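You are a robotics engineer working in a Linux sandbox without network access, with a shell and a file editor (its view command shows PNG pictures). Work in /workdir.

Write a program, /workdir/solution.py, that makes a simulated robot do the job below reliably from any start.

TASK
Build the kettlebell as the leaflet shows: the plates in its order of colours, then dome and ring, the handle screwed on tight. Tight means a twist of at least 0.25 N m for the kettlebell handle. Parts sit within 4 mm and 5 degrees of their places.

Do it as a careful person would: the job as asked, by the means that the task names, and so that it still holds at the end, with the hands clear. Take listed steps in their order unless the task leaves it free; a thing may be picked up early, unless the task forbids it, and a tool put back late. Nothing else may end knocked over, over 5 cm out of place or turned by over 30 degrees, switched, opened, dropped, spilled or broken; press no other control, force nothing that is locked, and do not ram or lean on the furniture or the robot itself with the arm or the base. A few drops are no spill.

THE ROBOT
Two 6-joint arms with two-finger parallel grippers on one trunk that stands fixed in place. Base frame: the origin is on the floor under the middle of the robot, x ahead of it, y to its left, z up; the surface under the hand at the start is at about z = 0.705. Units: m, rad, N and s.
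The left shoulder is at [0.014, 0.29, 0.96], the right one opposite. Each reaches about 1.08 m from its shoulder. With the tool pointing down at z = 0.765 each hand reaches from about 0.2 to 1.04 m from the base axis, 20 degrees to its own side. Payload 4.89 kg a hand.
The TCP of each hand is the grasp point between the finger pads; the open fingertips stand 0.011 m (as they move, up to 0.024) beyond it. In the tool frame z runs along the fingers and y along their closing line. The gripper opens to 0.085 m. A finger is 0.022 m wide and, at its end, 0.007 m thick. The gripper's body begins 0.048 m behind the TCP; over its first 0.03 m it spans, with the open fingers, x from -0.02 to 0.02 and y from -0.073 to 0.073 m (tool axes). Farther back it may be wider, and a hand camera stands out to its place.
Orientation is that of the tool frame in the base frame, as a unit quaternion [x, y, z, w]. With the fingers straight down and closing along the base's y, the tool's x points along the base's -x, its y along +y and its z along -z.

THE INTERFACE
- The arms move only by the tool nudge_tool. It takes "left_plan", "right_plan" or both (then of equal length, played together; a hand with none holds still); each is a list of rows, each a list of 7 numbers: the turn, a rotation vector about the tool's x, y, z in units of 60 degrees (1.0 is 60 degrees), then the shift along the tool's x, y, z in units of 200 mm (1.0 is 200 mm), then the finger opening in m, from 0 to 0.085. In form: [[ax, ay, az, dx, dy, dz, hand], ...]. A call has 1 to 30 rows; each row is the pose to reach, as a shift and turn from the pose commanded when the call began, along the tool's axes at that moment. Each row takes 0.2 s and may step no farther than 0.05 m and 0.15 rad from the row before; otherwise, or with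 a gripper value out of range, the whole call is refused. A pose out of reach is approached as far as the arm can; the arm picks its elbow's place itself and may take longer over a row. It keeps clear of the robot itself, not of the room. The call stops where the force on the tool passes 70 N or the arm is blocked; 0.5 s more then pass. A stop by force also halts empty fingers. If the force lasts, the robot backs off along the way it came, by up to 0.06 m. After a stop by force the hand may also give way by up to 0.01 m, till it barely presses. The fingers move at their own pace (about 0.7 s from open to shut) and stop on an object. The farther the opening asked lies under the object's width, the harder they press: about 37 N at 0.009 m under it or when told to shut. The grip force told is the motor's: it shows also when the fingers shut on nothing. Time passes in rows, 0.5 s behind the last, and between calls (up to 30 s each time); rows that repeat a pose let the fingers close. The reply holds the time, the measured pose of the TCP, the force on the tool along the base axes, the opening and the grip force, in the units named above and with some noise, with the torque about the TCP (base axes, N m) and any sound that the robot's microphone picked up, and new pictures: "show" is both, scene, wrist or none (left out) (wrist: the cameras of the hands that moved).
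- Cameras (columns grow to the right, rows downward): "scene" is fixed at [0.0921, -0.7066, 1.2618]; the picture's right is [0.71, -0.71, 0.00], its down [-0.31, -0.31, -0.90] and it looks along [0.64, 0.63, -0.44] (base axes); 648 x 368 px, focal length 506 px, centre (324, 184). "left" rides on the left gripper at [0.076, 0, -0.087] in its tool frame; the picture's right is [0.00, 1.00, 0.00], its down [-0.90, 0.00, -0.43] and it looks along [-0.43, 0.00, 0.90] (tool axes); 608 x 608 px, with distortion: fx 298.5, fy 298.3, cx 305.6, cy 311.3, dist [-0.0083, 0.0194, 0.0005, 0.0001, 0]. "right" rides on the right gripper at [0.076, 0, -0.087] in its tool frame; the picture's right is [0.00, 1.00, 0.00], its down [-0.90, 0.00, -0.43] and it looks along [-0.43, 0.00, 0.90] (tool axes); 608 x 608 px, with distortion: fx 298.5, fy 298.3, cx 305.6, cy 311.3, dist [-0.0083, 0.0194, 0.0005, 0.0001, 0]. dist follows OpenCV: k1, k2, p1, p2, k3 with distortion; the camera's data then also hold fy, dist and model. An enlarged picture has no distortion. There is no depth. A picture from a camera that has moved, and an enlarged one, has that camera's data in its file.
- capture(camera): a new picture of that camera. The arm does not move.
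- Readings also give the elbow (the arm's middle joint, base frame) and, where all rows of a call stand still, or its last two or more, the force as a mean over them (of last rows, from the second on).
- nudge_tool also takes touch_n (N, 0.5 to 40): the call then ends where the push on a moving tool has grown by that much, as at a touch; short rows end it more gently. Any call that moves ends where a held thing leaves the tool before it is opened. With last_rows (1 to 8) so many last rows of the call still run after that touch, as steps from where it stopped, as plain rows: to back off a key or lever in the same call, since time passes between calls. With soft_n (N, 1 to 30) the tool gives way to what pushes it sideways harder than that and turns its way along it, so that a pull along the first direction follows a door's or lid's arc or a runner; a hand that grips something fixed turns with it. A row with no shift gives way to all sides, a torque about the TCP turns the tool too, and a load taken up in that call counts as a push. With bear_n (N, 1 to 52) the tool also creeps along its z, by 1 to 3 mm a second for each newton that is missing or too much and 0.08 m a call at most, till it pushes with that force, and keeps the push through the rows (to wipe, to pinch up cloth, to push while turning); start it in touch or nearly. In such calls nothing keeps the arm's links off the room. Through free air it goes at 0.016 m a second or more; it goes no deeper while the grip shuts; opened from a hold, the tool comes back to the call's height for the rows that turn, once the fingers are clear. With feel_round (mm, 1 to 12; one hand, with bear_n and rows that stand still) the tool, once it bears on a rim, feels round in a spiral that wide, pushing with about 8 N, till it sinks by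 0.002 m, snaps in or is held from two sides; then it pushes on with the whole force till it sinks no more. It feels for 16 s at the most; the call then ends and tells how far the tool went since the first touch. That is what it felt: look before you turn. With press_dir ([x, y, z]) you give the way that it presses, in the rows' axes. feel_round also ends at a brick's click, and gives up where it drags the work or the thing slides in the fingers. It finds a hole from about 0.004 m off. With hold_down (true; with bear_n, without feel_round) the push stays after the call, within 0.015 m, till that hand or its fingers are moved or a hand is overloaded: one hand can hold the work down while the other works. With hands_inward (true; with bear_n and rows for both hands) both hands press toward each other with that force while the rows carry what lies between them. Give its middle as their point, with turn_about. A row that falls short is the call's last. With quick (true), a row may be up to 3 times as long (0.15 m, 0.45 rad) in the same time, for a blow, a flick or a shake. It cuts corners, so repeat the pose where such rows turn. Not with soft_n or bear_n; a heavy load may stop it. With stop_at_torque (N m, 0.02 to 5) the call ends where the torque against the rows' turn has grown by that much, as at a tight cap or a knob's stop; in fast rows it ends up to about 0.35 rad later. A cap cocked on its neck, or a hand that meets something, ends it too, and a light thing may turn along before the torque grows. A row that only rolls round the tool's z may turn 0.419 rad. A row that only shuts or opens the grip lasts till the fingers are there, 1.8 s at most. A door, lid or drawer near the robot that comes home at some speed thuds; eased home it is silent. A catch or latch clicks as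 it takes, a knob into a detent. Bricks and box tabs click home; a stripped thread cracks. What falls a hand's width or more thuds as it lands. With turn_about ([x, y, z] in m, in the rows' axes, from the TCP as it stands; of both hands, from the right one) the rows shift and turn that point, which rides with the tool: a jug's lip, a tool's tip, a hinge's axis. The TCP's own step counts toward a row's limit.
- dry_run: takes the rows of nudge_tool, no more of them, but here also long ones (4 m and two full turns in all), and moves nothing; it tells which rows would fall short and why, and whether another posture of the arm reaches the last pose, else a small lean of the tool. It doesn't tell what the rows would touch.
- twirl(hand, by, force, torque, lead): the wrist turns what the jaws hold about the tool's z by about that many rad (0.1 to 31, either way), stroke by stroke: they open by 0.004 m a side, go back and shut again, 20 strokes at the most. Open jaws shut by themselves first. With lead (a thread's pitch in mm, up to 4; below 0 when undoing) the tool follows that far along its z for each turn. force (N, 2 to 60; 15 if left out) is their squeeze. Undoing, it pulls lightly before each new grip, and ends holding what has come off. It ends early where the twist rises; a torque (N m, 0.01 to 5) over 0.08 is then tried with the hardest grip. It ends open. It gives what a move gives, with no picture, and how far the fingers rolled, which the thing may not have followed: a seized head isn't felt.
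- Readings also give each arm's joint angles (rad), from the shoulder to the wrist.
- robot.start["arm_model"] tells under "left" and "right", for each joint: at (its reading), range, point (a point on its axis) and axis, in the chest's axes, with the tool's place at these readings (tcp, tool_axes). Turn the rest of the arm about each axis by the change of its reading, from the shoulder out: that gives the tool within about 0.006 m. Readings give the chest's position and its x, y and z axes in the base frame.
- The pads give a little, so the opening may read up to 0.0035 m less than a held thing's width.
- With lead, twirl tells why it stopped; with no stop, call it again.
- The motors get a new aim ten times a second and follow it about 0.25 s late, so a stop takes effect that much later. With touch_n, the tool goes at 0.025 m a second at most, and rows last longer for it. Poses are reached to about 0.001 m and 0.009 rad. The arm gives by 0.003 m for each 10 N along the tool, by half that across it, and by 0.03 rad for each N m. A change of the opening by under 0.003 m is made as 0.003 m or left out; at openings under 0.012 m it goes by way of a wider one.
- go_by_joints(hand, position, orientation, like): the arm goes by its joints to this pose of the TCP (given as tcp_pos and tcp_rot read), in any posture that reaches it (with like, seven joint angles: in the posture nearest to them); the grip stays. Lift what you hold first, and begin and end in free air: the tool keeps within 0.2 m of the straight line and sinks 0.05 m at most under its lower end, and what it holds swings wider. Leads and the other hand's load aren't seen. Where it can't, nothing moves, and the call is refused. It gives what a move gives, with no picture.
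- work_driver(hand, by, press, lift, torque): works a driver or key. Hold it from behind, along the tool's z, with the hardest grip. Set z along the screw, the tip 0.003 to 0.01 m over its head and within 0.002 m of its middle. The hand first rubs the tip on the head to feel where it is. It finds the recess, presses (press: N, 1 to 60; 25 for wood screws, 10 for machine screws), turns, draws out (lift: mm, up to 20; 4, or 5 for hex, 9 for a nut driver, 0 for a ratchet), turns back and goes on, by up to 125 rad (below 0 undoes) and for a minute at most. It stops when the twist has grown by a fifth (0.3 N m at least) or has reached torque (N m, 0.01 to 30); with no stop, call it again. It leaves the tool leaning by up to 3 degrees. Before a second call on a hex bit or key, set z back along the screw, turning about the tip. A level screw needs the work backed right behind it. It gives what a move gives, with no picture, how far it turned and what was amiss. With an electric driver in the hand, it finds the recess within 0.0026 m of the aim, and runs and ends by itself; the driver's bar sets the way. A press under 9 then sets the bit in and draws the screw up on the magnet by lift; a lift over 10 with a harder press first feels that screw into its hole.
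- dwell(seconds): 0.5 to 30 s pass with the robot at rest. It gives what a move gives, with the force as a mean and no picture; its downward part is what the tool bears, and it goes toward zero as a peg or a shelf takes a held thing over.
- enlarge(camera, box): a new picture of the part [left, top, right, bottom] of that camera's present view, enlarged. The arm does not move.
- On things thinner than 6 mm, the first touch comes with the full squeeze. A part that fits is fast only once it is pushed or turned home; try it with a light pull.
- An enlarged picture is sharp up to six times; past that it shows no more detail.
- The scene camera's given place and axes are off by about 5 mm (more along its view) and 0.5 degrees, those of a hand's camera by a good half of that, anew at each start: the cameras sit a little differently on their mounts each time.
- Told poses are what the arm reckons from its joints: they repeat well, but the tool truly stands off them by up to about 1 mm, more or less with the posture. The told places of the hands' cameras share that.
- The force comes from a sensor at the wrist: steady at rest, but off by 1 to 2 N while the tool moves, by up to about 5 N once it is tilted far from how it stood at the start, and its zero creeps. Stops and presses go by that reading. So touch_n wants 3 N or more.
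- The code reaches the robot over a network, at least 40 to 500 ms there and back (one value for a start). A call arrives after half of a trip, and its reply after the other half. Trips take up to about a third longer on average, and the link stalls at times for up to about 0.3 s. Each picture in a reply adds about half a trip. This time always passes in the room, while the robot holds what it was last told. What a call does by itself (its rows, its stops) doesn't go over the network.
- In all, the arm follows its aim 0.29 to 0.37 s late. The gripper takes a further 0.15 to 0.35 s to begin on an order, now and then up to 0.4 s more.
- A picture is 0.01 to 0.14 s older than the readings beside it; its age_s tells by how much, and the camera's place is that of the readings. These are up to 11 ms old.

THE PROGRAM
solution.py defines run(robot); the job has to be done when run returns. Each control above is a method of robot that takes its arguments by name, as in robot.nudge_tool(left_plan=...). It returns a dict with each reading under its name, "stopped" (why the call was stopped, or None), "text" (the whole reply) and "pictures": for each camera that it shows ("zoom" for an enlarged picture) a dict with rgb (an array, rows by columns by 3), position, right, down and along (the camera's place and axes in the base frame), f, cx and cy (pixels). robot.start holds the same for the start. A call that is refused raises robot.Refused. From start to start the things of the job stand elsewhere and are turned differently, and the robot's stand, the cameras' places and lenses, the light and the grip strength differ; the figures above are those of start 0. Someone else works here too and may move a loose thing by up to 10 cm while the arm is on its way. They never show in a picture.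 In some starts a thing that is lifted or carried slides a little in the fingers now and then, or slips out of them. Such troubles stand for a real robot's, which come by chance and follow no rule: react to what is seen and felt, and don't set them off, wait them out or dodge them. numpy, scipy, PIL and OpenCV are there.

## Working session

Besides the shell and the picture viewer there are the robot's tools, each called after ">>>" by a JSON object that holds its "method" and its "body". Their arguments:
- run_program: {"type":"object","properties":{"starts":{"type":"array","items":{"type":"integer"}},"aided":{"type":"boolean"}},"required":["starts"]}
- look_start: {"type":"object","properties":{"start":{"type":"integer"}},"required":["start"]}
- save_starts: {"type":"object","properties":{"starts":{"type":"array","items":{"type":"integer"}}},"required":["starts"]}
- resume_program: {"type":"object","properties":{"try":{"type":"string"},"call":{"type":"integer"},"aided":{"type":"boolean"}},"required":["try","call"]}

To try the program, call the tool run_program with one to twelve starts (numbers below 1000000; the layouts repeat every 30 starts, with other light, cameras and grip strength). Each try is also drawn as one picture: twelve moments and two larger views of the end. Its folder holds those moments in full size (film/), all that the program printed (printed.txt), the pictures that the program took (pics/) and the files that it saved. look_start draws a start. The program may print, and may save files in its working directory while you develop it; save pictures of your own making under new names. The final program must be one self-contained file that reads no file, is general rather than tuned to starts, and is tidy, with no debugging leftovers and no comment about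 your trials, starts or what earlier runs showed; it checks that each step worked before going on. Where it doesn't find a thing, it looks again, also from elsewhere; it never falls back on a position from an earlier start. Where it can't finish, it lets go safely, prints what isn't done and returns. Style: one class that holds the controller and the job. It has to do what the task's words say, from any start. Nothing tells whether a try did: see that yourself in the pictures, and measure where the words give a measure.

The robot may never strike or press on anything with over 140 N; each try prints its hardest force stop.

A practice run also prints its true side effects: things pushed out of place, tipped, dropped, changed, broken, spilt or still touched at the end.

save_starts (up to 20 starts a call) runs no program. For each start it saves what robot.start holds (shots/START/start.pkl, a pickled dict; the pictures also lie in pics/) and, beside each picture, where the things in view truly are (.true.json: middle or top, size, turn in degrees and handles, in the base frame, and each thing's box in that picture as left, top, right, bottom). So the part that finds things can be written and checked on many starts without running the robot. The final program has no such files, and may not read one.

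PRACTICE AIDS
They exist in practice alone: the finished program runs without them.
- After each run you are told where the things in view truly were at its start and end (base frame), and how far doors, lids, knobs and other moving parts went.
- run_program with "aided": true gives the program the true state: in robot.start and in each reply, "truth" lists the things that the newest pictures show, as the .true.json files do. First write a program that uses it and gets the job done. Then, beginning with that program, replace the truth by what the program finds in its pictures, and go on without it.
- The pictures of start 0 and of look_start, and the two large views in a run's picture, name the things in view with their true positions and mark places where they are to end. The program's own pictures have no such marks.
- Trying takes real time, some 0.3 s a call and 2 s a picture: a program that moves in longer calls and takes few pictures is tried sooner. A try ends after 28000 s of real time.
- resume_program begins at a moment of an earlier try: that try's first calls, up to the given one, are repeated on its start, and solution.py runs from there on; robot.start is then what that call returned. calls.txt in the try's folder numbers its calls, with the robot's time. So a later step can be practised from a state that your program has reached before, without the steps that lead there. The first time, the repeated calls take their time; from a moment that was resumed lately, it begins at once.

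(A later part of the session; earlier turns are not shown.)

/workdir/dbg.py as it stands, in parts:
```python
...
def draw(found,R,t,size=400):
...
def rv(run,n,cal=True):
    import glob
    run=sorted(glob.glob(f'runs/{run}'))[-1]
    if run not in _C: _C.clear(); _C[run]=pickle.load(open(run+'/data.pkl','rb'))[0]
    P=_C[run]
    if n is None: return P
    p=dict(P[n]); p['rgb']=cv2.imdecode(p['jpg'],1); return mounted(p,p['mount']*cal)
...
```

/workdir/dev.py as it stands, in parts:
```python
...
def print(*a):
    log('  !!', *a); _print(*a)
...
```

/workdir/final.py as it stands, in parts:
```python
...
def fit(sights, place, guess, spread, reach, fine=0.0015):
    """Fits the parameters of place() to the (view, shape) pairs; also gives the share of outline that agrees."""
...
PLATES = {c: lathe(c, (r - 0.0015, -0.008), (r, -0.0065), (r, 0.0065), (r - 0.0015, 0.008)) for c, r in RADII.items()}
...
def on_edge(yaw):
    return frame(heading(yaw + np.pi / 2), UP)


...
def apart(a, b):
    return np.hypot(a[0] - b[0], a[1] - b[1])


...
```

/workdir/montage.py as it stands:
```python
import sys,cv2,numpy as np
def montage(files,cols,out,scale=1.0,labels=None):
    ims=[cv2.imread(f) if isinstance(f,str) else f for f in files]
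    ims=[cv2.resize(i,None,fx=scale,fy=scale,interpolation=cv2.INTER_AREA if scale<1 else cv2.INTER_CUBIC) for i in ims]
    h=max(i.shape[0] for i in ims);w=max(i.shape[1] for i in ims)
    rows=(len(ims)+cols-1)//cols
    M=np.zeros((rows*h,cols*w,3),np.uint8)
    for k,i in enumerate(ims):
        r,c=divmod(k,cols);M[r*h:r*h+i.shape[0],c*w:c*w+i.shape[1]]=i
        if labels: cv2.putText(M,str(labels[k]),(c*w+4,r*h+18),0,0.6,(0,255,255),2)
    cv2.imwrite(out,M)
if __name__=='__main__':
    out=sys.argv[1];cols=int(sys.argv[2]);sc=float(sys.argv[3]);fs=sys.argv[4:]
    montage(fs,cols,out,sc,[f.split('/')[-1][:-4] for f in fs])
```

>>> {"method": "run_program", "body": {"starts": [25,18], "aided": true}}

```text
start 25: the program ran to its end; ended at 733 s after 298 calls; force stops 0; side effects: none; picture: runs/016_start25/film.png
truly, at the start (base frame, m): kettlebell foot middle [0.856, 0.006, 0.802], turned -117.0 degrees; weight plate middle [0.852, -0.158, 0.778], turned -90.0 degrees; weight plate middle [0.852, -0.197, 0.764], turned -90.0 degrees; weight plate middle [0.852, -0.236, 0.781], turned -90.0 degrees; weight plate middle [0.852, -0.275, 0.772], turned -90.0 degrees; weight plate middle [0.852, -0.314, 0.764], turned -90.0 degrees; weight plate middle [0.852, -0.353, 0.778], turned -90.0 degrees; weight plate middle [0.852, -0.392, 0.772], turned -90.0 degrees; kettlebell dome middle [0.879, 0.348, 0.724], turned -103.0 degrees; lock ring middle [0.817, 0.214, 0.715], turned -103.0 degrees; kettlebell handle middle [0.916, 0.221, 0.767], turned -103.0 degrees
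truly, at the end (base frame, m): kettlebell foot middle [0.793, 0.04, 0.802], turned -119.0 degrees; weight plate middle [0.794, 0.041, 0.799], turned -83.0 degrees; weight plate middle [0.793, 0.041, 0.831], turned -85.0 degrees; weight plate middle [0.793, 0.041, 0.783], turned -82.0 degrees; weight plate middle [0.793, 0.04, 0.815], turned -82.0 degrees; weight plate middle [0.794, 0.041, 0.735], turned -87.0 degrees; weight plate middle [0.794, 0.04, 0.767], turned -80.0 degrees; weight plate middle [0.793, 0.041, 0.751], turned -83.0 degrees; kettlebell dome middle [0.794, 0.041, 0.854], turned 6.0 degrees; lock ring middle [0.793, 0.041, 0.875], turned 35.0 degrees; kettlebell handle middle [0.793, 0.04, 0.94], turned 77.0 degrees
truly, parts that move: coffee mill drawer slides from 0 (shut) to 75 (open) mm: 0 at the start, 0 to 0 on the way, 0 at the end; coffee mill crank turns from 0 (shut) to 360 (open) degrees: 0 at the start, 0 to 0 on the way, 0 at the end
The leaflet shows: yellow, green, blue, red, blue, green, yellow
The kettlebell is built; its handle took a twist of 0.51 N m.

start 18: the program ran to its end; ended at 660 s after 296 calls; force stops 0; side effects: none; picture: runs/016_start18/film.png
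truly, at the start (base frame, m): kettlebell foot middle [0.628, 0.068, 0.802], turned -102.0 degrees; weight plate middle [0.652, -0.108, 0.778], turned -90.0 degrees; weight plate middle [0.652, -0.147, 0.764], turned -90.0 degrees; weight plate middle [0.652, -0.186, 0.781], turned -90.0 degrees; weight plate middle [0.652, -0.225, 0.772], turned -90.0 degrees; weight plate middle [0.652, -0.264, 0.764], turned -90.0 degrees; weight plate middle [0.652, -0.303, 0.778], turned -90.0 degrees; weight plate middle [0.652, -0.342, 0.772], turned -90.0 degrees; kettlebell dome middle [0.691, 0.414, 0.724], turned -109.0 degrees; lock ring middle [0.615, 0.286, 0.715], turned -109.0 degrees; kettlebell handle middle [0.715, 0.284, 0.767], turned -109.0 degrees; plate tray middle [0.652, -0.225, 0.725], turned -90.0 degrees; handle tray middle [0.69, 0.335, 0.716], turned -109.0 degrees; coffee mill middle [0.79, -0.57, 0.788], turned -90.0 degrees; coffee mill drawer middle [0.768, -0.57, 0.737], slid to 0.0 (shut 0.0, open 0.075)
truly, at the end (base frame, m): kettlebell foot middle [0.627, 0.068, 0.802], turned -103.0 degrees; weight plate middle [0.628, 0.068, 0.799], turned -82.0 degrees; weight plate middle [0.627, 0.068, 0.831], turned -81.0 degrees; weight plate middle [0.627, 0.068, 0.783], turned -80.0 degrees; weight plate middle [0.626, 0.068, 0.815], turned -85.0 degrees; weight plate middle [0.627, 0.068, 0.735], turned -86.0 degrees; weight plate middle [0.627, 0.068, 0.767], turned -82.0 degrees; weight plate middle [0.628, 0.069, 0.751], turned -82.0 degrees; kettlebell dome middle [0.627, 0.068, 0.854], turned 11.0 degrees; lock ring middle [0.628, 0.069, 0.875], turned -30.0 degrees; kettlebell handle middle [0.627, 0.068, 0.94], turned 77.0 degrees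; plate tray middle [0.652, -0.225, 0.725], turned -90.0 degrees; handle tray middle [0.69, 0.335, 0.716], turned -109.0 degrees
truly, parts that move: coffee mill drawer slides from 0 (shut) to 75 (open) mm: 0 at the start, 0 to 0 on the way, 0 at the end; coffee mill crank turns from 0 (shut) to 360 (open) degrees: 0 at the start, 0 to 0 on the way, 0 at the end
The leaflet shows: yellow, green, blue, red, blue, green, yellow
The kettlebell is built; its handle took a twist of 0.51 N m.
```

```bash
cd /workdir; for s in 25 18; do grep -E "fit (set_on_rod|held_place|screwed_home|grip_part)" runs/016_start$s/log.txt | tr -s ' ' | tr '\n' ';'; echo; done; tail -22 runs/016_start18/log.txt | cut -c1-190
```

```text
 fit grip_part dark [0.879 0.348 0.0006] q=1.00; fit set_on_rod yellow [0.7936 0.0378] q=0.50; fit held_place dark [ 0.0011 0.0005 0.0005 -0.0042] q=0.88; fit grip_part orange [0.8185 0.2137 0.0089] q=0.72; fit set_on_rod dark [0.7945 0.0387] q=0.78; fit held_place orange [ 0.0028 0.0001 0.0021 -0.0009] q=0.67; fit grip_part dark [0.9172 0.2209 1.3434] q=0.86; fit set_on_rod orange [0.7957 0.0405] q=0.83; fit held_place dark [-0.0008 0.0001 -0.0011 -0.0263] q=0.34; fit screwed_home dark [ 0.8794 -1.8221] q=0.47;
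 fit grip_part dark [0.6894 0.414 0.0112] q=0.99; fit set_on_rod yellow [0.6272 0.0669] q=0.49; fit held_place dark [-0.0014 0.0001 0.0002 -0.0092] q=0.88; fit grip_part orange [0.6148 0.2857 0.0062] q=0.90; fit set_on_rod dark [0.627 0.0673] q=0.80; fit held_place orange [-0.0002 0.0001 0.0007 -0.0379] q=0.84; fit grip_part dark [0.7142 0.2846 1.2359] q=0.86; fit set_on_rod orange [0.6283 0.068 ] q=0.87; fit held_place dark [-0.0008 0.0002 -0.0014 0.0058] q=0.47; fit screwed_home dark [ 0.8808 -1.8372] q=0.45;
#277 [632] l screw_handle p [0.6271 0.0678 0.9886] F [-0.2  0.   1. ] M [-0.01 -0.05  0.43] op 0.0237 q6 -1.311 
#278 [634] l twist<screw_handle p [0.6271 0.0678 0.9886] F [0.3 0.1 0.9] M [-0.04  0.04  0.49] op 0.0237 q6 -1.337 
#279 [635] l screw_handle p [0.6271 0.0678 0.9886] F [0.1 0.1 0.8] M [-0.04  0.03  0.42] op 0.0237 q6 -1.339 
#280 [636] l twist<screw_handle p [0.6272 0.0678 0.9886] F [0.2 0.1 1.1] M [-0.05  0.02  0.52] op 0.0237 q6 -1.363 
#281 [637] l screw_handle p [0.6272 0.0678 0.9886] F [-0.1  0.3  1.3] M [-0.07 -0.02  0.48] op 0.0237 q6 -1.365 
#282 [638] l twist<screw_handle p [0.6272 0.0678 0.9886] F [0.2 0.  1.1] M [-0.03  0.02  0.55] op 0.0237 q6 -1.396 
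#283 [640] l screw_handle p [0.6272 0.0678 0.9886] F [-0.2 -0.1  1.1] M [-0.02 -0.07  0.46] op 0.0237 q6 -1.398 
#284 [641] l twist<screw_handle p [0.6272 0.0678 0.9886] F [-0.1  0.3  0.6] M [-0.08 -0.01  0.58] op 0.0237 q6 -1.426 
#285 [642] l screw_handle p [0.6272 0.0678 0.9886] F [0.  0.4 0.8] M [-0.07  0.    0.49] op 0.0237 q6 -1.429 
#286 [643] l twist<screw_handle p [0.6272 0.0678 0.9885] F [0.1 0.1 0.6] M [-0.04  0.    0.6 ] op 0.0237 q6 -1.456 
#287 [644] l screw_handle p [0.6272 0.0678 0.9885] F [0.  0.  0.8] M [-0.01 -0.01  0.51] op 0.0237 q6 -1.457 
#288 [646] l set_fingers<screw_handle p [0.6272 0.0678 0.9885] F [-0.1 -0.1  1. ] M [ 0.02 -0.03 -0.02] op 0.0602 q6 -1.477 
#289 [647] l screw_handle p [0.6269 0.068  1.0343] F [-0.1  0.3  0.4] M [-0.04 -0.03 -0.04] op 0.0602 q6 -1.477 
#290 enlarge right view_rod<screwed_home TRUTH plate0.139[0.628, 0.068, 0.799] y-82 t0; plate0.127[0.626, 0.068, 0.815] y-85 t0; plate0.111[0.627, 0.068, 0.735] y-86 t0; handle[0.627, 0.068,
     fit screwed_home dark [ 0.8808 -1.8372] q=0.45
  !! The kettlebell is built; its handle took a twist of 0.51 N m.
#291 [649] l back_off<clear_hands p [0.627  0.068  1.0342] F [0.  0.5 0.4] M [-0.08  0.   -0.04] op 0.0602 q6 -1.477 
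#292 [650] r back_off<clear_hands p [0.4395 0.0305 0.9873] F [ 0.6 -0.5 -2.9] M [ 0.08 -0.43  0.2 ] op 0.0237 q6 0.168 
#293 [651] l back_off<clear_hands p [0.627  0.068  1.0342] F [0.1 0.5 0.3] M [-0.07  0.01 -0.04] op 0.0602 q6 -1.477 
#294 [652] r back_off<clear_hands p [0.4395 0.0305 0.9873] F [ 0.5 -0.6 -3. ] M [ 0.11 -0.44  0.21] op 0.0237 q6 0.168 
#295 [655] r travel<park_right<clear_hands p [ 0.4989 -0.3001  1.0006] F [ 0.2  0.  -2.8] M [-0.02 -0.44  0.1 ] op 0.0237 q6 -0.014 
#296 [660] l travel<clear_hands p [0.5192 0.3492 1.0799] F [ 0.6 -0.2  0.5] M [ 0.04  0.06 -0.03] op 0.0602 q6 -0.136 
```

>>> {"method": "run_program", "body": {"starts": [0,7,9,16,22,1,4,6,8,10,12,14], "aided": true}}

```text
start 0: the program ran to its end; ended at 698 s after 311 calls; force stops 0; side effects: none; picture: runs/017_start0/film.png
truly, at the start (base frame, m): kettlebell foot middle [0.759, -0.113, 0.802], turned -74.0 degrees; weight plate middle [0.752, -0.258, 0.778], turned -90.0 degrees; weight plate middle [0.752, -0.297, 0.764], turned -90.0 degrees; weight plate middle [0.752, -0.336, 0.781], turned -90.0 degrees; weight plate middle [0.752, -0.375, 0.772], turned -90.0 degrees; weight plate middle [0.752, -0.414, 0.764], turned -90.0 degrees; weight plate middle [0.752, -0.453, 0.778], turned -90.0 degrees; weight plate middle [0.752, -0.492, 0.772], turned -90.0 degrees; kettlebell dome middle [0.718, 0.283, 0.724], turned -78.0 degrees; lock ring middle [0.718, 0.135, 0.715], turned -78.0 degrees; kettlebell handle middle [0.805, 0.184, 0.767], turned -78.0 degrees; plate tray middle [0.752, -0.375, 0.725], turned -90.0 degrees; handle tray middle [0.758, 0.215, 0.716], turned -78.0 degrees
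truly, at the end (base frame, m): kettlebell foot middle [0.72, -0.074, 0.802], turned -75.0 degrees; weight plate middle [0.72, -0.073, 0.799], turned -82.0 degrees; weight plate middle [0.72, -0.073, 0.831], turned -86.0 degrees; weight plate middle [0.721, -0.074, 0.783], turned -81.0 degrees; weight plate middle [0.72, -0.073, 0.815], turned -83.0 degrees; weight plate middle [0.72, -0.074, 0.735], turned -86.0 degrees; weight plate middle [0.72, -0.075, 0.767], turned -79.0 degrees; weight plate middle [0.72, -0.073, 0.751], turned -82.0 degrees; kettlebell dome middle [0.721, -0.073, 0.854], turned 11.0 degrees; lock ring middle [0.721, -0.073, 0.875], turned 12.0 degrees; kettlebell handle middle [0.72, -0.074, 0.94], turned 79.0 degrees; plate tray middle [0.752, -0.375, 0.725], turned -90.0 degrees
truly, parts that move: coffee mill drawer slides from 0 (shut) to 75 (open) mm: 0 at the start, 0 to 0 on the way, 0 at the end
The leaflet shows: yellow, green, blue, red, blue, green, yellow
The kettlebell is built; its handle took a twist of 0.53 N m.

start 7: the program ran to its end; ended at 750 s after 330 calls; force stops 0; side effects: none; picture: runs/017_start7/film.png
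truly, at the start (base frame, m): kettlebell foot middle [0.873, 0.011, 0.802], turned -88.0 degrees; weight plate middle [0.837, -0.157, 0.778], turned -86.0 degrees; weight plate middle [0.84, -0.196, 0.764], turned -86.0 degrees; weight plate middle [0.843, -0.235, 0.781], turned -86.0 degrees; weight plate middle [0.845, -0.274, 0.772], turned -86.0 degrees; weight plate middle [0.848, -0.313, 0.764], turned -86.0 degrees; weight plate middle [0.851, -0.352, 0.778], turned -86.0 degrees; weight plate middle [0.853, -0.391, 0.772], turned -86.0 degrees; kettlebell dome middle [0.856, 0.368, 0.724], turned -105.0 degrees; lock ring middle [0.789, 0.235, 0.715], turned -105.0 degrees; kettlebell handle middle [0.889, 0.24, 0.767], turned -105.0 degrees; plate tray middle [0.845, -0.274, 0.725], turned -86.0 degrees
truly, at the end (base frame, m): kettlebell foot middle [0.8, 0.047, 0.802], turned -89.0 degrees; weight plate middle [0.8, 0.048, 0.799], turned -81.0 degrees; weight plate middle [0.801, 0.047, 0.831], turned -80.0 degrees; weight plate middle [0.8, 0.047, 0.783], turned -81.0 degrees; weight plate middle [0.8, 0.047, 0.815], turned -79.0 degrees; weight plate middle [0.799, 0.047, 0.735], turned -78.0 degrees; weight plate middle [0.799, 0.048, 0.767], turned -82.0 degrees; weight plate middle [0.8, 0.048, 0.751], turned -80.0 degrees; kettlebell dome middle [0.799, 0.048, 0.854], turned 4.0 degrees; lock ring middle [0.8, 0.048, 0.875], turned 25.0 degrees; kettlebell handle middle [0.8, 0.047, 0.94], turned 78.0 degrees; plate tray middle [0.845, -0.274, 0.725], turned -86.0 degrees
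truly, parts that move: coffee mill drawer slides from 0 (shut) to 75 (open) mm: 0 at the start, 0 to 0 on the way, 0 at the end; coffee mill crank turns from 0 (shut) to 360 (open) degrees: 0 at the start, 0 to 0 on the way, 0 at the end
The leaflet shows: yellow, green, blue, red, blue, green, yellow
Trouble with plate 2 (green): the green plate is not where it was seen.
Trouble with plate 2 (green): the green plate is not where it was seen.
Trouble with plate 3 (blue): the blue plate is not where it was seen.
The kettlebell is built; its handle took a twist of 0.54 N m.

start 9: the program ran to its end; ended at 657 s after 285 calls; force stops 0; side effects: none; picture: runs/017_start9/film.png
truly, at the start (base frame, m): kettlebell foot middle [0.794, 0.017, 0.802], turned -97.0 degrees; weight plate middle [0.802, -0.158, 0.778], turned -90.0 degrees; weight plate middle [0.802, -0.197, 0.764], turned -90.0 degrees; weight plate middle [0.802, -0.236, 0.781], turned -90.0 degrees; weight plate middle [0.802, -0.275, 0.772], turned -90.0 degrees; weight plate middle [0.802, -0.314, 0.764], turned -90.0 degrees; weight plate middle [0.802, -0.353, 0.778], turned -90.0 degrees; weight plate middle [0.802, -0.392, 0.772], turned -90.0 degrees; kettlebell dome middle [0.8, 0.405, 0.724], turned -100.0 degrees; lock ring middle [0.746, 0.267, 0.715], turned -100.0 degrees; kettlebell handle middle [0.845, 0.28, 0.767], turned -100.0 degrees; plate tray middle [0.802, -0.275, 0.725], turned -90.0 degrees; handle tray middle [0.812, 0.326, 0.716], turned -100.0 degrees
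truly, at the end (base frame, m): kettlebell foot middle [0.794, 0.016, 0.802], turned -98.0 degrees; weight plate middle [0.795, 0.016, 0.799], turned -84.0 degrees; weight plate middle [0.794, 0.017, 0.831], turned -85.0 degrees; weight plate middle [0.795, 0.016, 0.783], turned -95.0 degrees; weight plate middle [0.793, 0.016, 0.815], turned -83.0 degrees; weight plate middle [0.794, 0.016, 0.735], turned -86.0 degrees; weight plate middle [0.793, 0.017, 0.767], turned -86.0 degrees; weight plate middle [0.794, 0.017, 0.751], turned -83.0 degrees; kettlebell dome middle [0.794, 0.017, 0.854], turned 10.0 degrees; lock ring middle [0.794, 0.017, 0.875], turned -31.0 degrees; kettlebell handle middle [0.794, 0.016, 0.94], turned 79.0 degrees; plate tray middle [0.802, -0.275, 0.725], turned -90.0 degrees
truly, parts that move: coffee mill drawer slides from 0 (shut) to 75 (open) mm: 0 at the start, 0 to 0 on the way, 0 at the end; coffee mill crank turns from 0 (shut) to 360 (open) degrees: 0 at the start, 0 to 0 on the way, 0 at the end
The leaflet shows: yellow, green, blue, red, blue, green, yellow
The kettlebell is built; its handle took a twist of 0.52 N m.

start 16: the program ran to its end; ended at 704 s after 294 calls; force stops 0; side effects: none; picture: runs/017_start16/film.png
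truly, at the start (base frame, m): kettlebell foot middle [0.849, 0.002, 0.802], turned -66.0 degrees; weight plate middle [0.852, -0.158, 0.778], turned -90.0 degrees; weight plate middle [0.852, -0.197, 0.764], turned -90.0 degrees; weight plate middle [0.852, -0.236, 0.781], turned -90.0 degrees; weight plate middle [0.852, -0.275, 0.772], turned -90.0 degrees; weight plate middle [0.852, -0.314, 0.764], turned -90.0 degrees; weight plate middle [0.852, -0.353, 0.778], turned -90.0 degrees; weight plate middle [0.852, -0.392, 0.772], turned -90.0 degrees; kettlebell dome middle [0.848, 0.376, 0.724], turned -101.0 degrees; lock ring middle [0.792, 0.239, 0.715], turned -101.0 degrees; kettlebell handle middle [0.891, 0.251, 0.767], turned -101.0 degrees; plate tray middle [0.852, -0.275, 0.725], turned -90.0 degrees
truly, at the end (base frame, m): kettlebell foot middle [0.792, 0.033, 0.802], turned -67.0 degrees; weight plate middle [0.792, 0.033, 0.799], turned -81.0 degrees; weight plate middle [0.791, 0.033, 0.831], turned -79.0 degrees; weight plate middle [0.791, 0.032, 0.783], turned -79.0 degrees; weight plate middle [0.791, 0.033, 0.815], turned -79.0 degrees; weight plate middle [0.791, 0.033, 0.735], turned -78.0 degrees; weight plate middle [0.79, 0.033, 0.767], turned -82.0 degrees; weight plate middle [0.791, 0.034, 0.751], turned -82.0 degrees; kettlebell dome middle [0.792, 0.033, 0.854], turned 9.0 degrees; lock ring middle [0.791, 0.034, 0.875], turned -21.0 degrees; kettlebell handle middle [0.792, 0.033, 0.94], turned 81.0 degrees
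truly, parts that move: coffee mill drawer slides from 0 (shut) to 75 (open) mm: 0 at the start, 0 to 0 on the way, 0 at the end
The leaflet shows: yellow, green, blue, red, blue, green, yellow
The kettlebell is built; its handle took a twist of 0.52 N m.

start 22: the program ran to its end; ended at 785 s after 306 calls; force stops 0; side effects: none; picture: runs/017_start22/film.png
truly, at the start (base frame, m): kettlebell foot middle [0.84, 0.084, 0.802], turned -77.0 degrees; weight plate middle [0.824, -0.112, 0.778], turned -73.0 degrees; weight plate middle [0.836, -0.149, 0.764], turned -73.0 degrees; weight plate middle [0.847, -0.186, 0.781], turned -73.0 degrees; weight plate middle [0.859, -0.223, 0.772], turned -73.0 degrees; weight plate middle [0.87, -0.261, 0.764], turned -73.0 degrees; weight plate middle [0.882, -0.298, 0.778], turned -73.0 degrees; weight plate middle [0.893, -0.335, 0.772], turned -73.0 degrees; kettlebell dome middle [0.814, 0.404, 0.724], turned -85.0 degrees; lock ring middle [0.798, 0.257, 0.715], turned -85.0 degrees; kettlebell handle middle [0.89, 0.296, 0.767], turned -85.0 degrees; handle tray middle [0.846, 0.332, 0.716], turned -85.0 degrees
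truly, at the end (base frame, m): kettlebell foot middle [0.758, 0.104, 0.802], turned -78.0 degrees; weight plate middle [0.759, 0.105, 0.799], turned -81.0 degrees; weight plate middle [0.759, 0.104, 0.831], turned -86.0 degrees; weight plate middle [0.758, 0.105, 0.783], turned -83.0 degrees; weight plate middle [0.758, 0.104, 0.815], turned -83.0 degrees; weight plate middle [0.758, 0.104, 0.735], turned -89.0 degrees; weight plate middle [0.758, 0.105, 0.767], turned -83.0 degrees; weight plate middle [0.759, 0.104, 0.751], turned -84.0 degrees; kettlebell dome middle [0.759, 0.105, 0.854], turned 5.0 degrees; lock ring middle [0.758, 0.104, 0.875], turned -34.0 degrees; kettlebell handle middle [0.758, 0.104, 0.94], turned 78.0 degrees
truly, parts that move: coffee mill drawer slides from 0 (shut) to 75 (open) mm: 0 at the start, 0 to 0 on the way, 0 at the end; coffee mill crank turns from 0 (shut) to 360 (open) degrees: 0 at the start, 0 to 0 on the way, 0 at the end
The leaflet shows: yellow, green, blue, red, blue, green, yellow
Trouble with finding the foot: the foot is not where it was seen.
The kettlebell is built; its handle took a twist of 0.53 N m.

start 1: the program ran to its end; ended at 691 s after 298 calls; force stops 0; side effects: none; picture: runs/017_start1/film.png
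truly, at the start (base frame, m): kettlebell foot middle [0.791, 0.108, 0.802], turned -106.0 degrees; weight plate middle [0.802, -0.058, 0.778], turned -90.0 degrees; weight plate middle [0.802, -0.097, 0.764], turned -90.0 degrees; weight plate middle [0.802, -0.136, 0.781], turned -90.0 degrees; weight plate middle [0.802, -0.175, 0.772], turned -90.0 degrees; weight plate middle [0.802, -0.214, 0.764], turned -90.0 degrees; weight plate middle [0.802, -0.253, 0.778], turned -90.0 degrees; weight plate middle [0.802, -0.292, 0.772], turned -90.0 degrees; kettlebell dome middle [0.763, 0.469, 0.724], turned -99.0 degrees; lock ring middle [0.71, 0.331, 0.715], turned -99.0 degrees; kettlebell handle middle [0.808, 0.345, 0.767], turned -99.0 degrees; handle tray middle [0.775, 0.391, 0.716], turned -99.0 degrees
truly, at the end (base frame, m): kettlebell foot middle [0.79, 0.109, 0.802], turned -106.0 degrees; weight plate middle [0.79, 0.109, 0.799], turned -81.0 degrees; weight plate middle [0.79, 0.109, 0.831], turned -82.0 degrees; weight plate middle [0.79, 0.109, 0.783], turned -89.0 degrees; weight plate middle [0.789, 0.109, 0.815], turned -81.0 degrees; weight plate middle [0.789, 0.109, 0.735], turned -81.0 degrees; weight plate middle [0.789, 0.108, 0.767], turned -83.0 degrees; weight plate middle [0.789, 0.109, 0.751], turned -81.0 degrees; kettlebell dome middle [0.79, 0.11, 0.854], turned 10.0 degrees; lock ring middle [0.79, 0.109, 0.875], turned -8.0 degrees; kettlebell handle middle [0.79, 0.109, 0.94], turned 80.0 degrees; plate tray middle [0.802, -0.175, 0.725], turned -90.0 degrees
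truly, parts that move: coffee mill drawer slides from 0 (shut) to 75 (open) mm: 0 at the start, 0 to 0 on the way, 0 at the end; coffee mill crank turns from 0 (shut) to 360 (open) degrees: 0 at the start, 0 to 0 on the way, 0 at the end
The leaflet shows: yellow, green, blue, red, blue, green, yellow
Trouble with the ring: the fingers did not get the ring.
The kettlebell is built; its handle took a twist of 0.51 N m.

start 4: the program ran to its end; ended at 760 s after 286 calls; force stops 0; side effects: none; picture: runs/017_start4/film.png
truly, at the start (base frame, m): kettlebell foot middle [0.728, -0.025, 0.802], turned -95.0 degrees; weight plate middle [0.754, -0.207, 0.778], turned -89.0 degrees; weight plate middle [0.755, -0.246, 0.764], turned -89.0 degrees; weight plate middle [0.755, -0.285, 0.781], turned -89.0 degrees; weight plate middle [0.756, -0.324, 0.772], turned -89.0 degrees; weight plate middle [0.756, -0.363, 0.764], turned -89.0 degrees; weight plate middle [0.757, -0.402, 0.778], turned -89.0 degrees; weight plate middle [0.757, -0.441, 0.772], turned -89.0 degrees; kettlebell dome middle [0.75, 0.327, 0.724], turned -93.0 degrees; lock ring middle [0.713, 0.183, 0.715], turned -93.0 degrees; kettlebell handle middle [0.809, 0.209, 0.767], turned -93.0 degrees; plate tray middle [0.756, -0.324, 0.725], turned -89.0 degrees; handle tray middle [0.771, 0.251, 0.716], turned -93.0 degrees
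truly, at the end (base frame, m): kettlebell foot middle [0.728, -0.024, 0.802], turned -96.0 degrees; weight plate middle [0.729, -0.024, 0.799], turned -82.0 degrees; weight plate middle [0.727, -0.024, 0.831], turned -85.0 degrees; weight plate middle [0.729, -0.024, 0.783], turned -80.0 degrees; weight plate middle [0.728, -0.023, 0.815], turned -83.0 degrees; weight plate middle [0.728, -0.024, 0.735], turned -84.0 degrees; weight plate middle [0.728, -0.025, 0.767], turned -82.0 degrees; weight plate middle [0.727, -0.025, 0.751], turned -91.0 degrees; kettlebell dome middle [0.728, -0.024, 0.854], turned 6.0 degrees; lock ring middle [0.728, -0.024, 0.875], turned -23.0 degrees; kettlebell handle middle [0.728, -0.024, 0.94], turned 79.0 degrees; plate tray middle [0.756, -0.324, 0.725], turned -89.0 degrees
truly, parts that move: coffee mill drawer slides from 0 (shut) to 75 (open) mm: 0 at the start, 0 to 0 on the way, 0 at the end; coffee mill crank turns from 0 (shut) to 360 (open) degrees: 0 at the start, 0 to 0 on the way, 0 at the end
The leaflet shows: yellow, green, blue, red, blue, green, yellow
The kettlebell is built; its handle took a twist of 0.53 N m.

start 6: the program ran to its end; ended at 629 s after 282 calls; force stops 0; side effects: none; picture: runs/017_start6/film.png
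truly, at the start (base frame, m): kettlebell foot middle [0.718, 0.089, 0.802], turned -96.0 degrees; weight plate middle [0.657, -0.059, 0.778], turned -82.0 degrees; weight plate middle [0.663, -0.098, 0.764], turned -82.0 degrees; weight plate middle [0.668, -0.136, 0.781], turned -82.0 degrees; weight plate middle [0.673, -0.175, 0.772], turned -82.0 degrees; weight plate middle [0.678, -0.213, 0.764], turned -82.0 degrees; weight plate middle [0.683, -0.252, 0.778], turned -82.0 degrees; weight plate middle [0.689, -0.291, 0.772], turned -82.0 degrees; kettlebell dome middle [0.723, 0.489, 0.724], turned -103.0 degrees; lock ring middle [0.662, 0.354, 0.715], turned -103.0 degrees; kettlebell handle middle [0.761, 0.362, 0.767], turned -103.0 degrees; plate tray middle [0.673, -0.175, 0.725], turned -82.0 degrees; handle tray middle [0.731, 0.41, 0.716], turned -103.0 degrees
truly, at the end (base frame, m): kettlebell foot middle [0.718, 0.089, 0.802], turned -96.0 degrees; weight plate middle [0.719, 0.089, 0.799], turned -83.0 degrees; weight plate middle [0.718, 0.09, 0.831], turned -85.0 degrees; weight plate middle [0.719, 0.089, 0.783], turned -82.0 degrees; weight plate middle [0.717, 0.089, 0.815], turned -85.0 degrees; weight plate middle [0.717, 0.089, 0.735], turned -85.0 degrees; weight plate middle [0.717, 0.09, 0.767], turned -82.0 degrees; weight plate middle [0.717, 0.089, 0.751], turned -85.0 degrees; kettlebell dome middle [0.719, 0.09, 0.854], turned 7.0 degrees; lock ring middle [0.718, 0.09, 0.875], turned -23.0 degrees; kettlebell handle middle [0.718, 0.089, 0.94], turned 82.0 degrees; plate tray middle [0.673, -0.176, 0.725], turned -82.0 degrees; handle tray middle [0.731, 0.41, 0.716], turned -103.0 degrees
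truly, parts that move: coffee mill crank turns from 0 (shut) to 360 (open) degrees: 0 at the start, 0 to 0 on the way, 0 at the end; coffee mill drawer slides from 0 (shut) to 75 (open) mm: 0 at the start, 0 to 0 on the way, 0 at the end
The leaflet shows: yellow, green, blue, red, blue, green, yellow
The kettlebell is built; its handle took a twist of 0.53 N m.

start 8: the program ran to its end; ended at 639 s after 286 calls; force stops 0; side effects: none; picture: runs/017_start8/film.png
truly, at the start (base frame, m): kettlebell foot middle [0.765, 0.09, 0.802], turned -87.0 degrees; weight plate middle [0.737, -0.059, 0.778], turned -96.0 degrees; weight plate middle [0.733, -0.097, 0.764], turned -96.0 degrees; weight plate middle [0.728, -0.136, 0.781], turned -96.0 degrees; weight plate middle [0.724, -0.175, 0.772], turned -96.0 degrees; weight plate middle [0.72, -0.214, 0.764], turned -96.0 degrees; weight plate middle [0.716, -0.253, 0.778], turned -96.0 degrees; weight plate middle [0.711, -0.291, 0.772], turned -96.0 degrees; kettlebell dome middle [0.789, 0.436, 0.724], turned -115.0 degrees; lock ring middle [0.7, 0.317, 0.715], turned -115.0 degrees; kettlebell handle middle [0.798, 0.304, 0.767], turned -115.0 degrees; plate tray middle [0.724, -0.175, 0.725], turned -96.0 degrees; handle tray middle [0.779, 0.357, 0.716], turned -115.0 degrees; coffee mill crank middle [0.89, -0.587, 0.903], turned to 0.0 degrees (shut 0.0, open 360.0)
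truly, at the end (base frame, m): kettlebell foot middle [0.765, 0.09, 0.802], turned -88.0 degrees; weight plate middle [0.765, 0.091, 0.799], turned -82.0 degrees; weight plate middle [0.764, 0.091, 0.831], turned -79.0 degrees; weight plate middle [0.765, 0.09, 0.783], turned -86.0 degrees; weight plate middle [0.764, 0.091, 0.815], turned -80.0 degrees; weight plate middle [0.764, 0.091, 0.735], turned -76.0 degrees; weight plate middle [0.764, 0.091, 0.767], turned -82.0 degrees; weight plate middle [0.765, 0.091, 0.751], turned -80.0 degrees; kettlebell dome middle [0.765, 0.089, 0.854], turned 4.0 degrees; lock ring middle [0.766, 0.091, 0.875], turned -26.0 degrees; kettlebell handle middle [0.765, 0.09, 0.94], turned 78.0 degrees; plate tray middle [0.724, -0.175, 0.725], turned -96.0 degrees
truly, parts that move: coffee mill crank turns from 0 (shut) to 360 (open) degrees: 0 at the start, 0 to 0 on the way, 0 at the end; coffee mill drawer slides from 0 (shut) to 75 (open) mm: 0 at the start, 0 to 0 on the way, 0 at the end
The leaflet shows: yellow, green, blue, red, blue, green, yellow
The kettlebell is built; its handle took a twist of 0.54 N m.

start 10: the program ran to its end; ended at 672 s after 292 calls; force stops 0; side effects: none; picture: runs/017_start10/film.png
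truly, at the start (base frame, m): kettlebell foot middle [0.701, -0.098, 0.802], turned -109.0 degrees; weight plate middle [0.67, -0.259, 0.778], turned -86.0 degrees; weight plate middle [0.673, -0.297, 0.764], turned -86.0 degrees; weight plate middle [0.676, -0.336, 0.781], turned -86.0 degrees; weight plate middle [0.679, -0.375, 0.772], turned -86.0 degrees; weight plate middle [0.682, -0.414, 0.764], turned -86.0 degrees; weight plate middle [0.685, -0.453, 0.778], turned -86.0 degrees; weight plate middle [0.688, -0.492, 0.772], turned -86.0 degrees; kettlebell dome middle [0.705, 0.255, 0.724], turned -96.0 degrees; lock ring middle [0.659, 0.114, 0.715], turned -96.0 degrees; kettlebell handle middle [0.756, 0.133, 0.767], turned -96.0 degrees; handle tray middle [0.721, 0.177, 0.716], turned -96.0 degrees; plate tray middle [0.679, -0.375, 0.725], turned -86.0 degrees
truly, at the end (base frame, m): kettlebell foot middle [0.7, -0.098, 0.802], turned -110.0 degrees; weight plate middle [0.701, -0.098, 0.799], turned -79.0 degrees; weight plate middle [0.701, -0.099, 0.831], turned -80.0 degrees; weight plate middle [0.701, -0.098, 0.783], turned -82.0 degrees; weight plate middle [0.699, -0.098, 0.815], turned -80.0 degrees; weight plate middle [0.7, -0.098, 0.735], turned -79.0 degrees; weight plate middle [0.699, -0.097, 0.767], turned -82.0 degrees; weight plate middle [0.7, -0.097, 0.751], turned -81.0 degrees; kettlebell dome middle [0.7, -0.098, 0.854], turned 13.0 degrees; lock ring middle [0.701, -0.098, 0.875], turned 23.0 degrees; kettlebell handle middle [0.7, -0.098, 0.94], turned 79.0 degrees; plate tray middle [0.679, -0.377, 0.725], turned -86.0 degrees
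truly, parts that move: coffee mill drawer slides from 0 (shut) to 75 (open) mm: 0 at the start, 0 to 0 on the way, 0 at the end
The leaflet shows: yellow, green, blue, red, blue, green, yellow
The kettlebell is built; its handle took a twist of 0.51 N m.

start 12: the program ran to its end; ended at 714 s after 289 calls; force stops 0; side effects: none; picture: runs/017_start12/film.png
truly, at the start (base frame, m): kettlebell foot middle [0.691, 0.079, 0.802], turned -75.0 degrees; weight plate middle [0.698, -0.108, 0.778], turned -91.0 degrees; weight plate middle [0.698, -0.147, 0.764], turned -91.0 degrees; weight plate middle [0.697, -0.186, 0.781], turned -91.0 degrees; weight plate middle [0.696, -0.225, 0.772], turned -91.0 degrees; weight plate middle [0.696, -0.264, 0.764], turned -91.0 degrees; weight plate middle [0.695, -0.303, 0.778], turned -91.0 degrees; weight plate middle [0.694, -0.342, 0.772], turned -91.0 degrees; kettlebell dome middle [0.685, 0.394, 0.724], turned -86.0 degrees; lock ring middle [0.665, 0.247, 0.715], turned -86.0 degrees; kettlebell handle middle [0.758, 0.284, 0.767], turned -86.0 degrees; plate tray middle [0.696, -0.225, 0.725], turned -91.0 degrees; handle tray middle [0.715, 0.321, 0.716], turned -86.0 degrees; coffee mill middle [0.84, -0.57, 0.788], turned -90.0 degrees; coffee mill drawer middle [0.818, -0.57, 0.737], slid to 0.0 (shut 0.0, open 0.075); coffee mill crank middle [0.84, -0.637, 0.903], turned to 0.0 degrees (shut 0.0, open 360.0)
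truly, at the end (base frame, m): kettlebell foot middle [0.69, 0.079, 0.802], turned -76.0 degrees; weight plate middle [0.69, 0.08, 0.799], turned -83.0 degrees; weight plate middle [0.69, 0.08, 0.831], turned -87.0 degrees; weight plate middle [0.689, 0.08, 0.783], turned -82.0 degrees; weight plate middle [0.689, 0.08, 0.815], turned -83.0 degrees; weight plate middle [0.689, 0.079, 0.735], turned -87.0 degrees; weight plate middle [0.689, 0.08, 0.767], turned -81.0 degrees; weight plate middle [0.689, 0.079, 0.751], turned -85.0 degrees; kettlebell dome middle [0.69, 0.079, 0.854], turned 14.0 degrees; lock ring middle [0.689, 0.079, 0.875], turned 33.0 degrees; kettlebell handle middle [0.69, 0.079, 0.94], turned 79.0 degrees; plate tray middle [0.696, -0.225, 0.725], turned -91.0 degrees; handle tray middle [0.715, 0.321, 0.716], turned -86.0 degrees
truly, parts that move: coffee mill drawer slides from 0 (shut) to 75 (open) mm: 0 at the start, 0 to 0 on the way, 0 at the end; coffee mill crank turns from 0 (shut) to 360 (open) degrees: 0 at the start, 0 to 0 on the way, 0 at the end
The leaflet shows: yellow, green, blue, red, blue, green, yellow
The kettlebell is built; its handle took a twist of 0.51 N m.

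start 14: the program ran to its end; ended at 671 s after 291 calls; force stops 0; side effects: none; picture: runs/017_start14/film.png
truly, at the start (base frame, m): kettlebell foot middle [0.712, -0.055, 0.802], turned -88.0 degrees; weight plate middle [0.702, -0.208, 0.778], turned -90.0 degrees; weight plate middle [0.702, -0.247, 0.764], turned -90.0 degrees; weight plate middle [0.702, -0.286, 0.781], turned -90.0 degrees; weight plate middle [0.702, -0.325, 0.772], turned -90.0 degrees; weight plate middle [0.702, -0.364, 0.764], turned -90.0 degrees; weight plate middle [0.702, -0.403, 0.778], turned -90.0 degrees; weight plate middle [0.702, -0.442, 0.772], turned -90.0 degrees; kettlebell dome middle [0.709, 0.295, 0.724], turned -99.0 degrees; lock ring middle [0.658, 0.156, 0.715], turned -99.0 degrees; kettlebell handle middle [0.756, 0.172, 0.767], turned -99.0 degrees; plate tray middle [0.702, -0.325, 0.725], turned -90.0 degrees; coffee mill crank middle [0.84, -0.737, 0.903], turned to 0.0 degrees (shut 0.0, open 360.0); handle tray middle [0.723, 0.217, 0.716], turned -99.0 degrees; coffee mill middle [0.84, -0.67, 0.788], turned -90.0 degrees; coffee mill drawer middle [0.818, -0.67, 0.737], slid to 0.0 (shut 0.0, open 0.075)
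truly, at the end (base frame, m): kettlebell foot middle [0.712, -0.055, 0.802], turned -89.0 degrees; weight plate middle [0.711, -0.056, 0.799], turned -84.0 degrees; weight plate middle [0.711, -0.055, 0.831], turned -80.0 degrees; weight plate middle [0.712, -0.056, 0.783], turned -99.0 degrees; weight plate middle [0.712, -0.056, 0.815], turned -80.0 degrees; weight plate middle [0.711, -0.055, 0.735], turned -77.0 degrees; weight plate middle [0.711, -0.056, 0.767], turned -86.0 degrees; weight plate middle [0.711, -0.055, 0.751], turned -81.0 degrees; kettlebell dome middle [0.712, -0.055, 0.854], turned 11.0 degrees; lock ring middle [0.712, -0.055, 0.875], turned -29.0 degrees; kettlebell handle middle [0.712, -0.055, 0.94], turned 79.0 degrees; plate tray middle [0.702, -0.326, 0.725], turned -90.0 degrees; handle tray middle [0.723, 0.217, 0.716], turned -99.0 degrees
truly, parts that move: coffee mill crank turns from 0 (shut) to 360 (open) degrees: 0 at the start, 0 to 0 on the way, 0 at the end; coffee mill drawer slides from 0 (shut) to 75 (open) mm: 0 at the start, 0 to 0 on the way, 0 at the end
The leaflet shows: yellow, green, blue, red, blue, green, yellow
The kettlebell is built; its handle took a twist of 0.51 N m.
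```

```bash
cd /workdir; grep -n -E "fit take_plate|Trouble|survey_rack<|fit survey_rack" runs/017_start7/log.txt | sed -n '12,62p' | cut -c1-200 | tr -s ' '; python3 - <<'EOF'
from dbg import *
P=rv('017_start7',None); print([(k,p['where'][:14]) for k,p in P.items() if 'take_plate' in p['where']])
EOF
```

```text
24: fit survey_rack blue [ 0.8296 -0.1655 0.0685] q=0.43
25: fit survey_rack blue [ 0.7836 -0.3533 -0.1788] q=0.36
27: fit survey_rack red [ 0.8354 -0.2397 0.04 ] q=0.71
28: fit survey_rack red [ 0.9072 -0.2313 0.1692] q=0.24
111:#35 [95] r travel<survey<survey_rack<set_up p [ 0.5453 -0.2698 1.1096] F [ 0. -0.9 0.3] M [0.11 0.02 0.06] op 0.04 q6 0.038 
112:#36 capture right survey<survey_rack<set_up 
114: fit survey_rack yellow [ 0.8472 -0.3155 0.0685] q=0.69
115: fit survey_rack yellow [ 0.8395 -0.1945 0.1159] q=0.29
116: fit survey_rack yellow [ 0.8732 -0.3162 0.0684] q=0.42
117: fit survey_rack yellow [ 0.9043 -0.1829 0.1141] q=0.12
119: fit survey_rack green [ 0.8439 -0.2777 0.0558] q=0.84
120: fit survey_rack green [ 0.8479 -0.3905 0.0236] q=0.47
121: fit survey_rack green [ 0.7875 -0.384 -0.2508] q=0.32
122: fit survey_rack green [ 0.7887 -0.2787 -0.0125] q=0.40
123: fit survey_rack green [ 0.8749 -0.277 0.0531] q=0.50
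125: fit survey_rack blue [ 0.8494 -0.3545 0.0553] q=0.54
126: fit survey_rack blue [ 0.8055 -0.1655 0.1619] q=0.33
127: fit survey_rack blue [ 0.7939 -0.3522 -0.1595] q=0.42
129: fit survey_rack red [ 0.8418 -0.2367 0.0404] q=0.77
130: fit survey_rack red [ 0.7959 -0.2407 0.0558] q=0.50
131: fit survey_rack red [ 0.8574 -0.2358 0.0278] q=0.60
136: fit take_plate yellow [-0.001] q=0.61
173: fit take_plate green [0.0021] q=0.47
174: !! Trouble with plate 2 (green): the green plate is not where it was seen.
181:#67 [162] r travel<survey<survey_rack<choose_plate<take_plate<add_plate p [ 0.549 -0.2683 1.109 ] F [-0.7 -1.2 0.6] M [ 0.14 -0.05 0.09] op 0.0235 q6 0.049 
182:#68 capture right survey<survey_rack<choose_plate<take_plate<add_plate 
184: fit survey_rack yellow [ 0.8392 -0.1967 0.0712] q=0.52
185: fit survey_rack yellow [ 0.7829 0.0207 -0.5592] q=0.32
186: fit survey_rack yellow [ 0.7819 -0.2042 0.2516] q=0.30
187: fit survey_rack yellow [ 0.9077 -0.1822 0.116 ] q=0.10
189: fit survey_rack green [ 0.8468 -0.2779 0.0535] q=0.82
190: fit survey_rack green [ 0.8508 -0.3899 0.0535] q=0.47
191: fit survey_rack green [ 0.8734 -0.2773 0.0586] q=0.50
192: fit survey_rack green [ 0.8034 -0.3871 -0.1833] q=0.31
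193: fit survey_rack green [ 0.7981 -0.2793 0.0203] q=0.47
195: fit survey_rack blue [ 0.849 -0.3545 0.0593] q=0.54
196: fit survey_rack blue [ 0.8357 -0.1621 0.0682] q=0.46
197: fit survey_rack blue [ 0.7754 -0.1716 0.2371] q=0.24
198: fit survey_rack blue [ 0.7955 -0.3522 -0.161 ] q=0.37
200: fit survey_rack red [ 0.8415 -0.2369 0.039 ] q=0.70
201: fit survey_rack red [ 0.8523 -0.2363 0.0304] q=0.58
202: fit survey_rack red [ 0.7874 -0.2399 0.1114] q=0.32
206: fit take_plate green [0.0025] q=0.47
207: !! Trouble with plate 2 (green): the green plate is not where it was seen.
214:#76 [184] r travel<survey<survey_rack<choose_plate<take_plate<add_plate p [ 0.5486 -0.2696 1.1096] F [ 0.4 -1.8 0.1] M [0.21 0.04 0.13] op 0.0235 q6 0.042 
215:#77 capture right survey<survey_rack<choose_plate<take_plate<add_plate 
217: fit survey_rack yellow [ 0.839 -0.1932 0.1414] q=0.32
218: fit survey_rack yellow [ 0.7825 0.0216 -0.5776] q=0.42
219: fit survey_rack yellow [ 0.7853 -0.2034 0.2375] q=0.31
221: fit survey_rack green [ 0.847 -0.2774 0.0604] q=0.81
222: fit survey_rack green [ 0.8512 -0.3897 0.0537] q=0.48
[(39, 'take_plate<add'), (62, 'take_plate<add'), (68, 'survey<survey_'), (71, 'take_plate<add'), (77, 'survey<survey_'), (80, 'take_plate<add'), (100, 'take_plate<add'), (106, 'survey<survey_'), (109, 'take_plate<add'), (131, 'take_plate<add'), (150, 'survey<survey_'), (153, 'take_plate<add'), (173, 'take_plate<add'), (193, 'take_plate<add')]
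```

```bash
cd /workdir; for r in runs/01[67]*; do echo $r $(grep -h "fit take_plate" $r/log.txt | sed 's/.*take_plate \(.\).*q=/\1/'); done; python3 - <<'EOF'
from dbg import *
import final as F
ims=[];lab=[]
run='017_start7'; P=rv(run,None)
for k,c in ((62,'green'),(100,'blue'),(131,'red')):
    v=rv(run,k); p,R=P[k]['pose']; centre=p+0.125*R[:,2]; yaw=np.arctan2(R[1,2],R[0,2])
    place=lambda x:(F.on_edge(yaw),centre+x[0]*R[:,1])
    x,q,found=fit([(v,F.PLATES[c])],place,[0],[0.02],0.016)
    im=draw(found,*place(x),size=600)[0]; o=np.zeros((600,300,3),np.uint8); o[:im.shape[0],:min(300,im.shape[1])]=im[:600,:300]
    ims.append(o); lab.append(f'{k} {q:.2f}')
    print(centre,yaw,[(t['centre'],t['yaw']) for t in P[k]['truth'] if 'weight' in t['name'] and F.apart(t['centre'],centre)<0.02], P[k]['mount'])
    ims.append(np.ascontiguousarray(v['rgb'][4:604,154:454,::-1])); lab.append('')
montage(ims,6,'tmp/a.png',0.9,lab)
EOF
```

```text
runs/016_start18 y0.93 g0.90 b0.98 r0.96 b1.00 g0.96 y0.96
runs/016_start25 y0.86 g0.91 b0.87 r0.87 b0.91 g0.85 y0.71
runs/017_start0 y0.84 g0.70 b0.77 r0.75 b0.80 g0.76 y0.87
runs/017_start1 y0.89 g0.89 b0.91 r0.93 b0.89 g0.89 y0.97
runs/017_start10 y0.78 g0.77 b0.76 r0.77 b0.81 g0.83 y0.82
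runs/017_start12 y0.99 g0.98 b0.99 r0.98 b0.99 g1.00 y1.00
runs/017_start14 y0.85 g0.86 b0.86 r0.88 b0.87 g0.85 y0.88
runs/017_start16 y0.62 g0.59 b0.63 r0.89 b0.88 g0.82 y0.79
runs/017_start22 y0.96 g0.93 b0.99 r0.94 b0.90 g0.94 y0.99
runs/017_start4 y0.85 g0.88 b0.90 r0.98 b0.97 g0.89 y0.99
runs/017_start6 y0.93 g0.92 b0.89 r0.98 b0.99 g0.95 y1.00
runs/017_start7 y0.61 g0.47 g0.47 g0.53 b0.50 b0.56 r0.87 b0.59 g0.51 y0.80
runs/017_start8 y0.91 g0.91 b0.91 r0.90 b0.91 g0.92 y0.88
runs/017_start9 y0.75 g0.72 b0.77 r0.90 b0.91 g0.85 y0.91
[ 0.8502 -0.3901  0.7727] 0.05978567620763466 [([0.853, -0.391, 0.772], -86.0)] [-0.001  -0.0017 -0.0015  0.0048 -0.0032 -0.0018]
[ 0.8487 -0.3529  0.7779] 0.06420451651111789 [([0.851, -0.352, 0.779], -161.0)] [-0.001  -0.0017 -0.0015  0.0048 -0.0032 -0.0018]
[ 0.8419 -0.2368  0.7811] 0.05673089184824006 [([0.843, -0.235, 0.781], -87.0)] [-0.001  -0.0017 -0.0015  0.0048 -0.0032 -0.0018]
```

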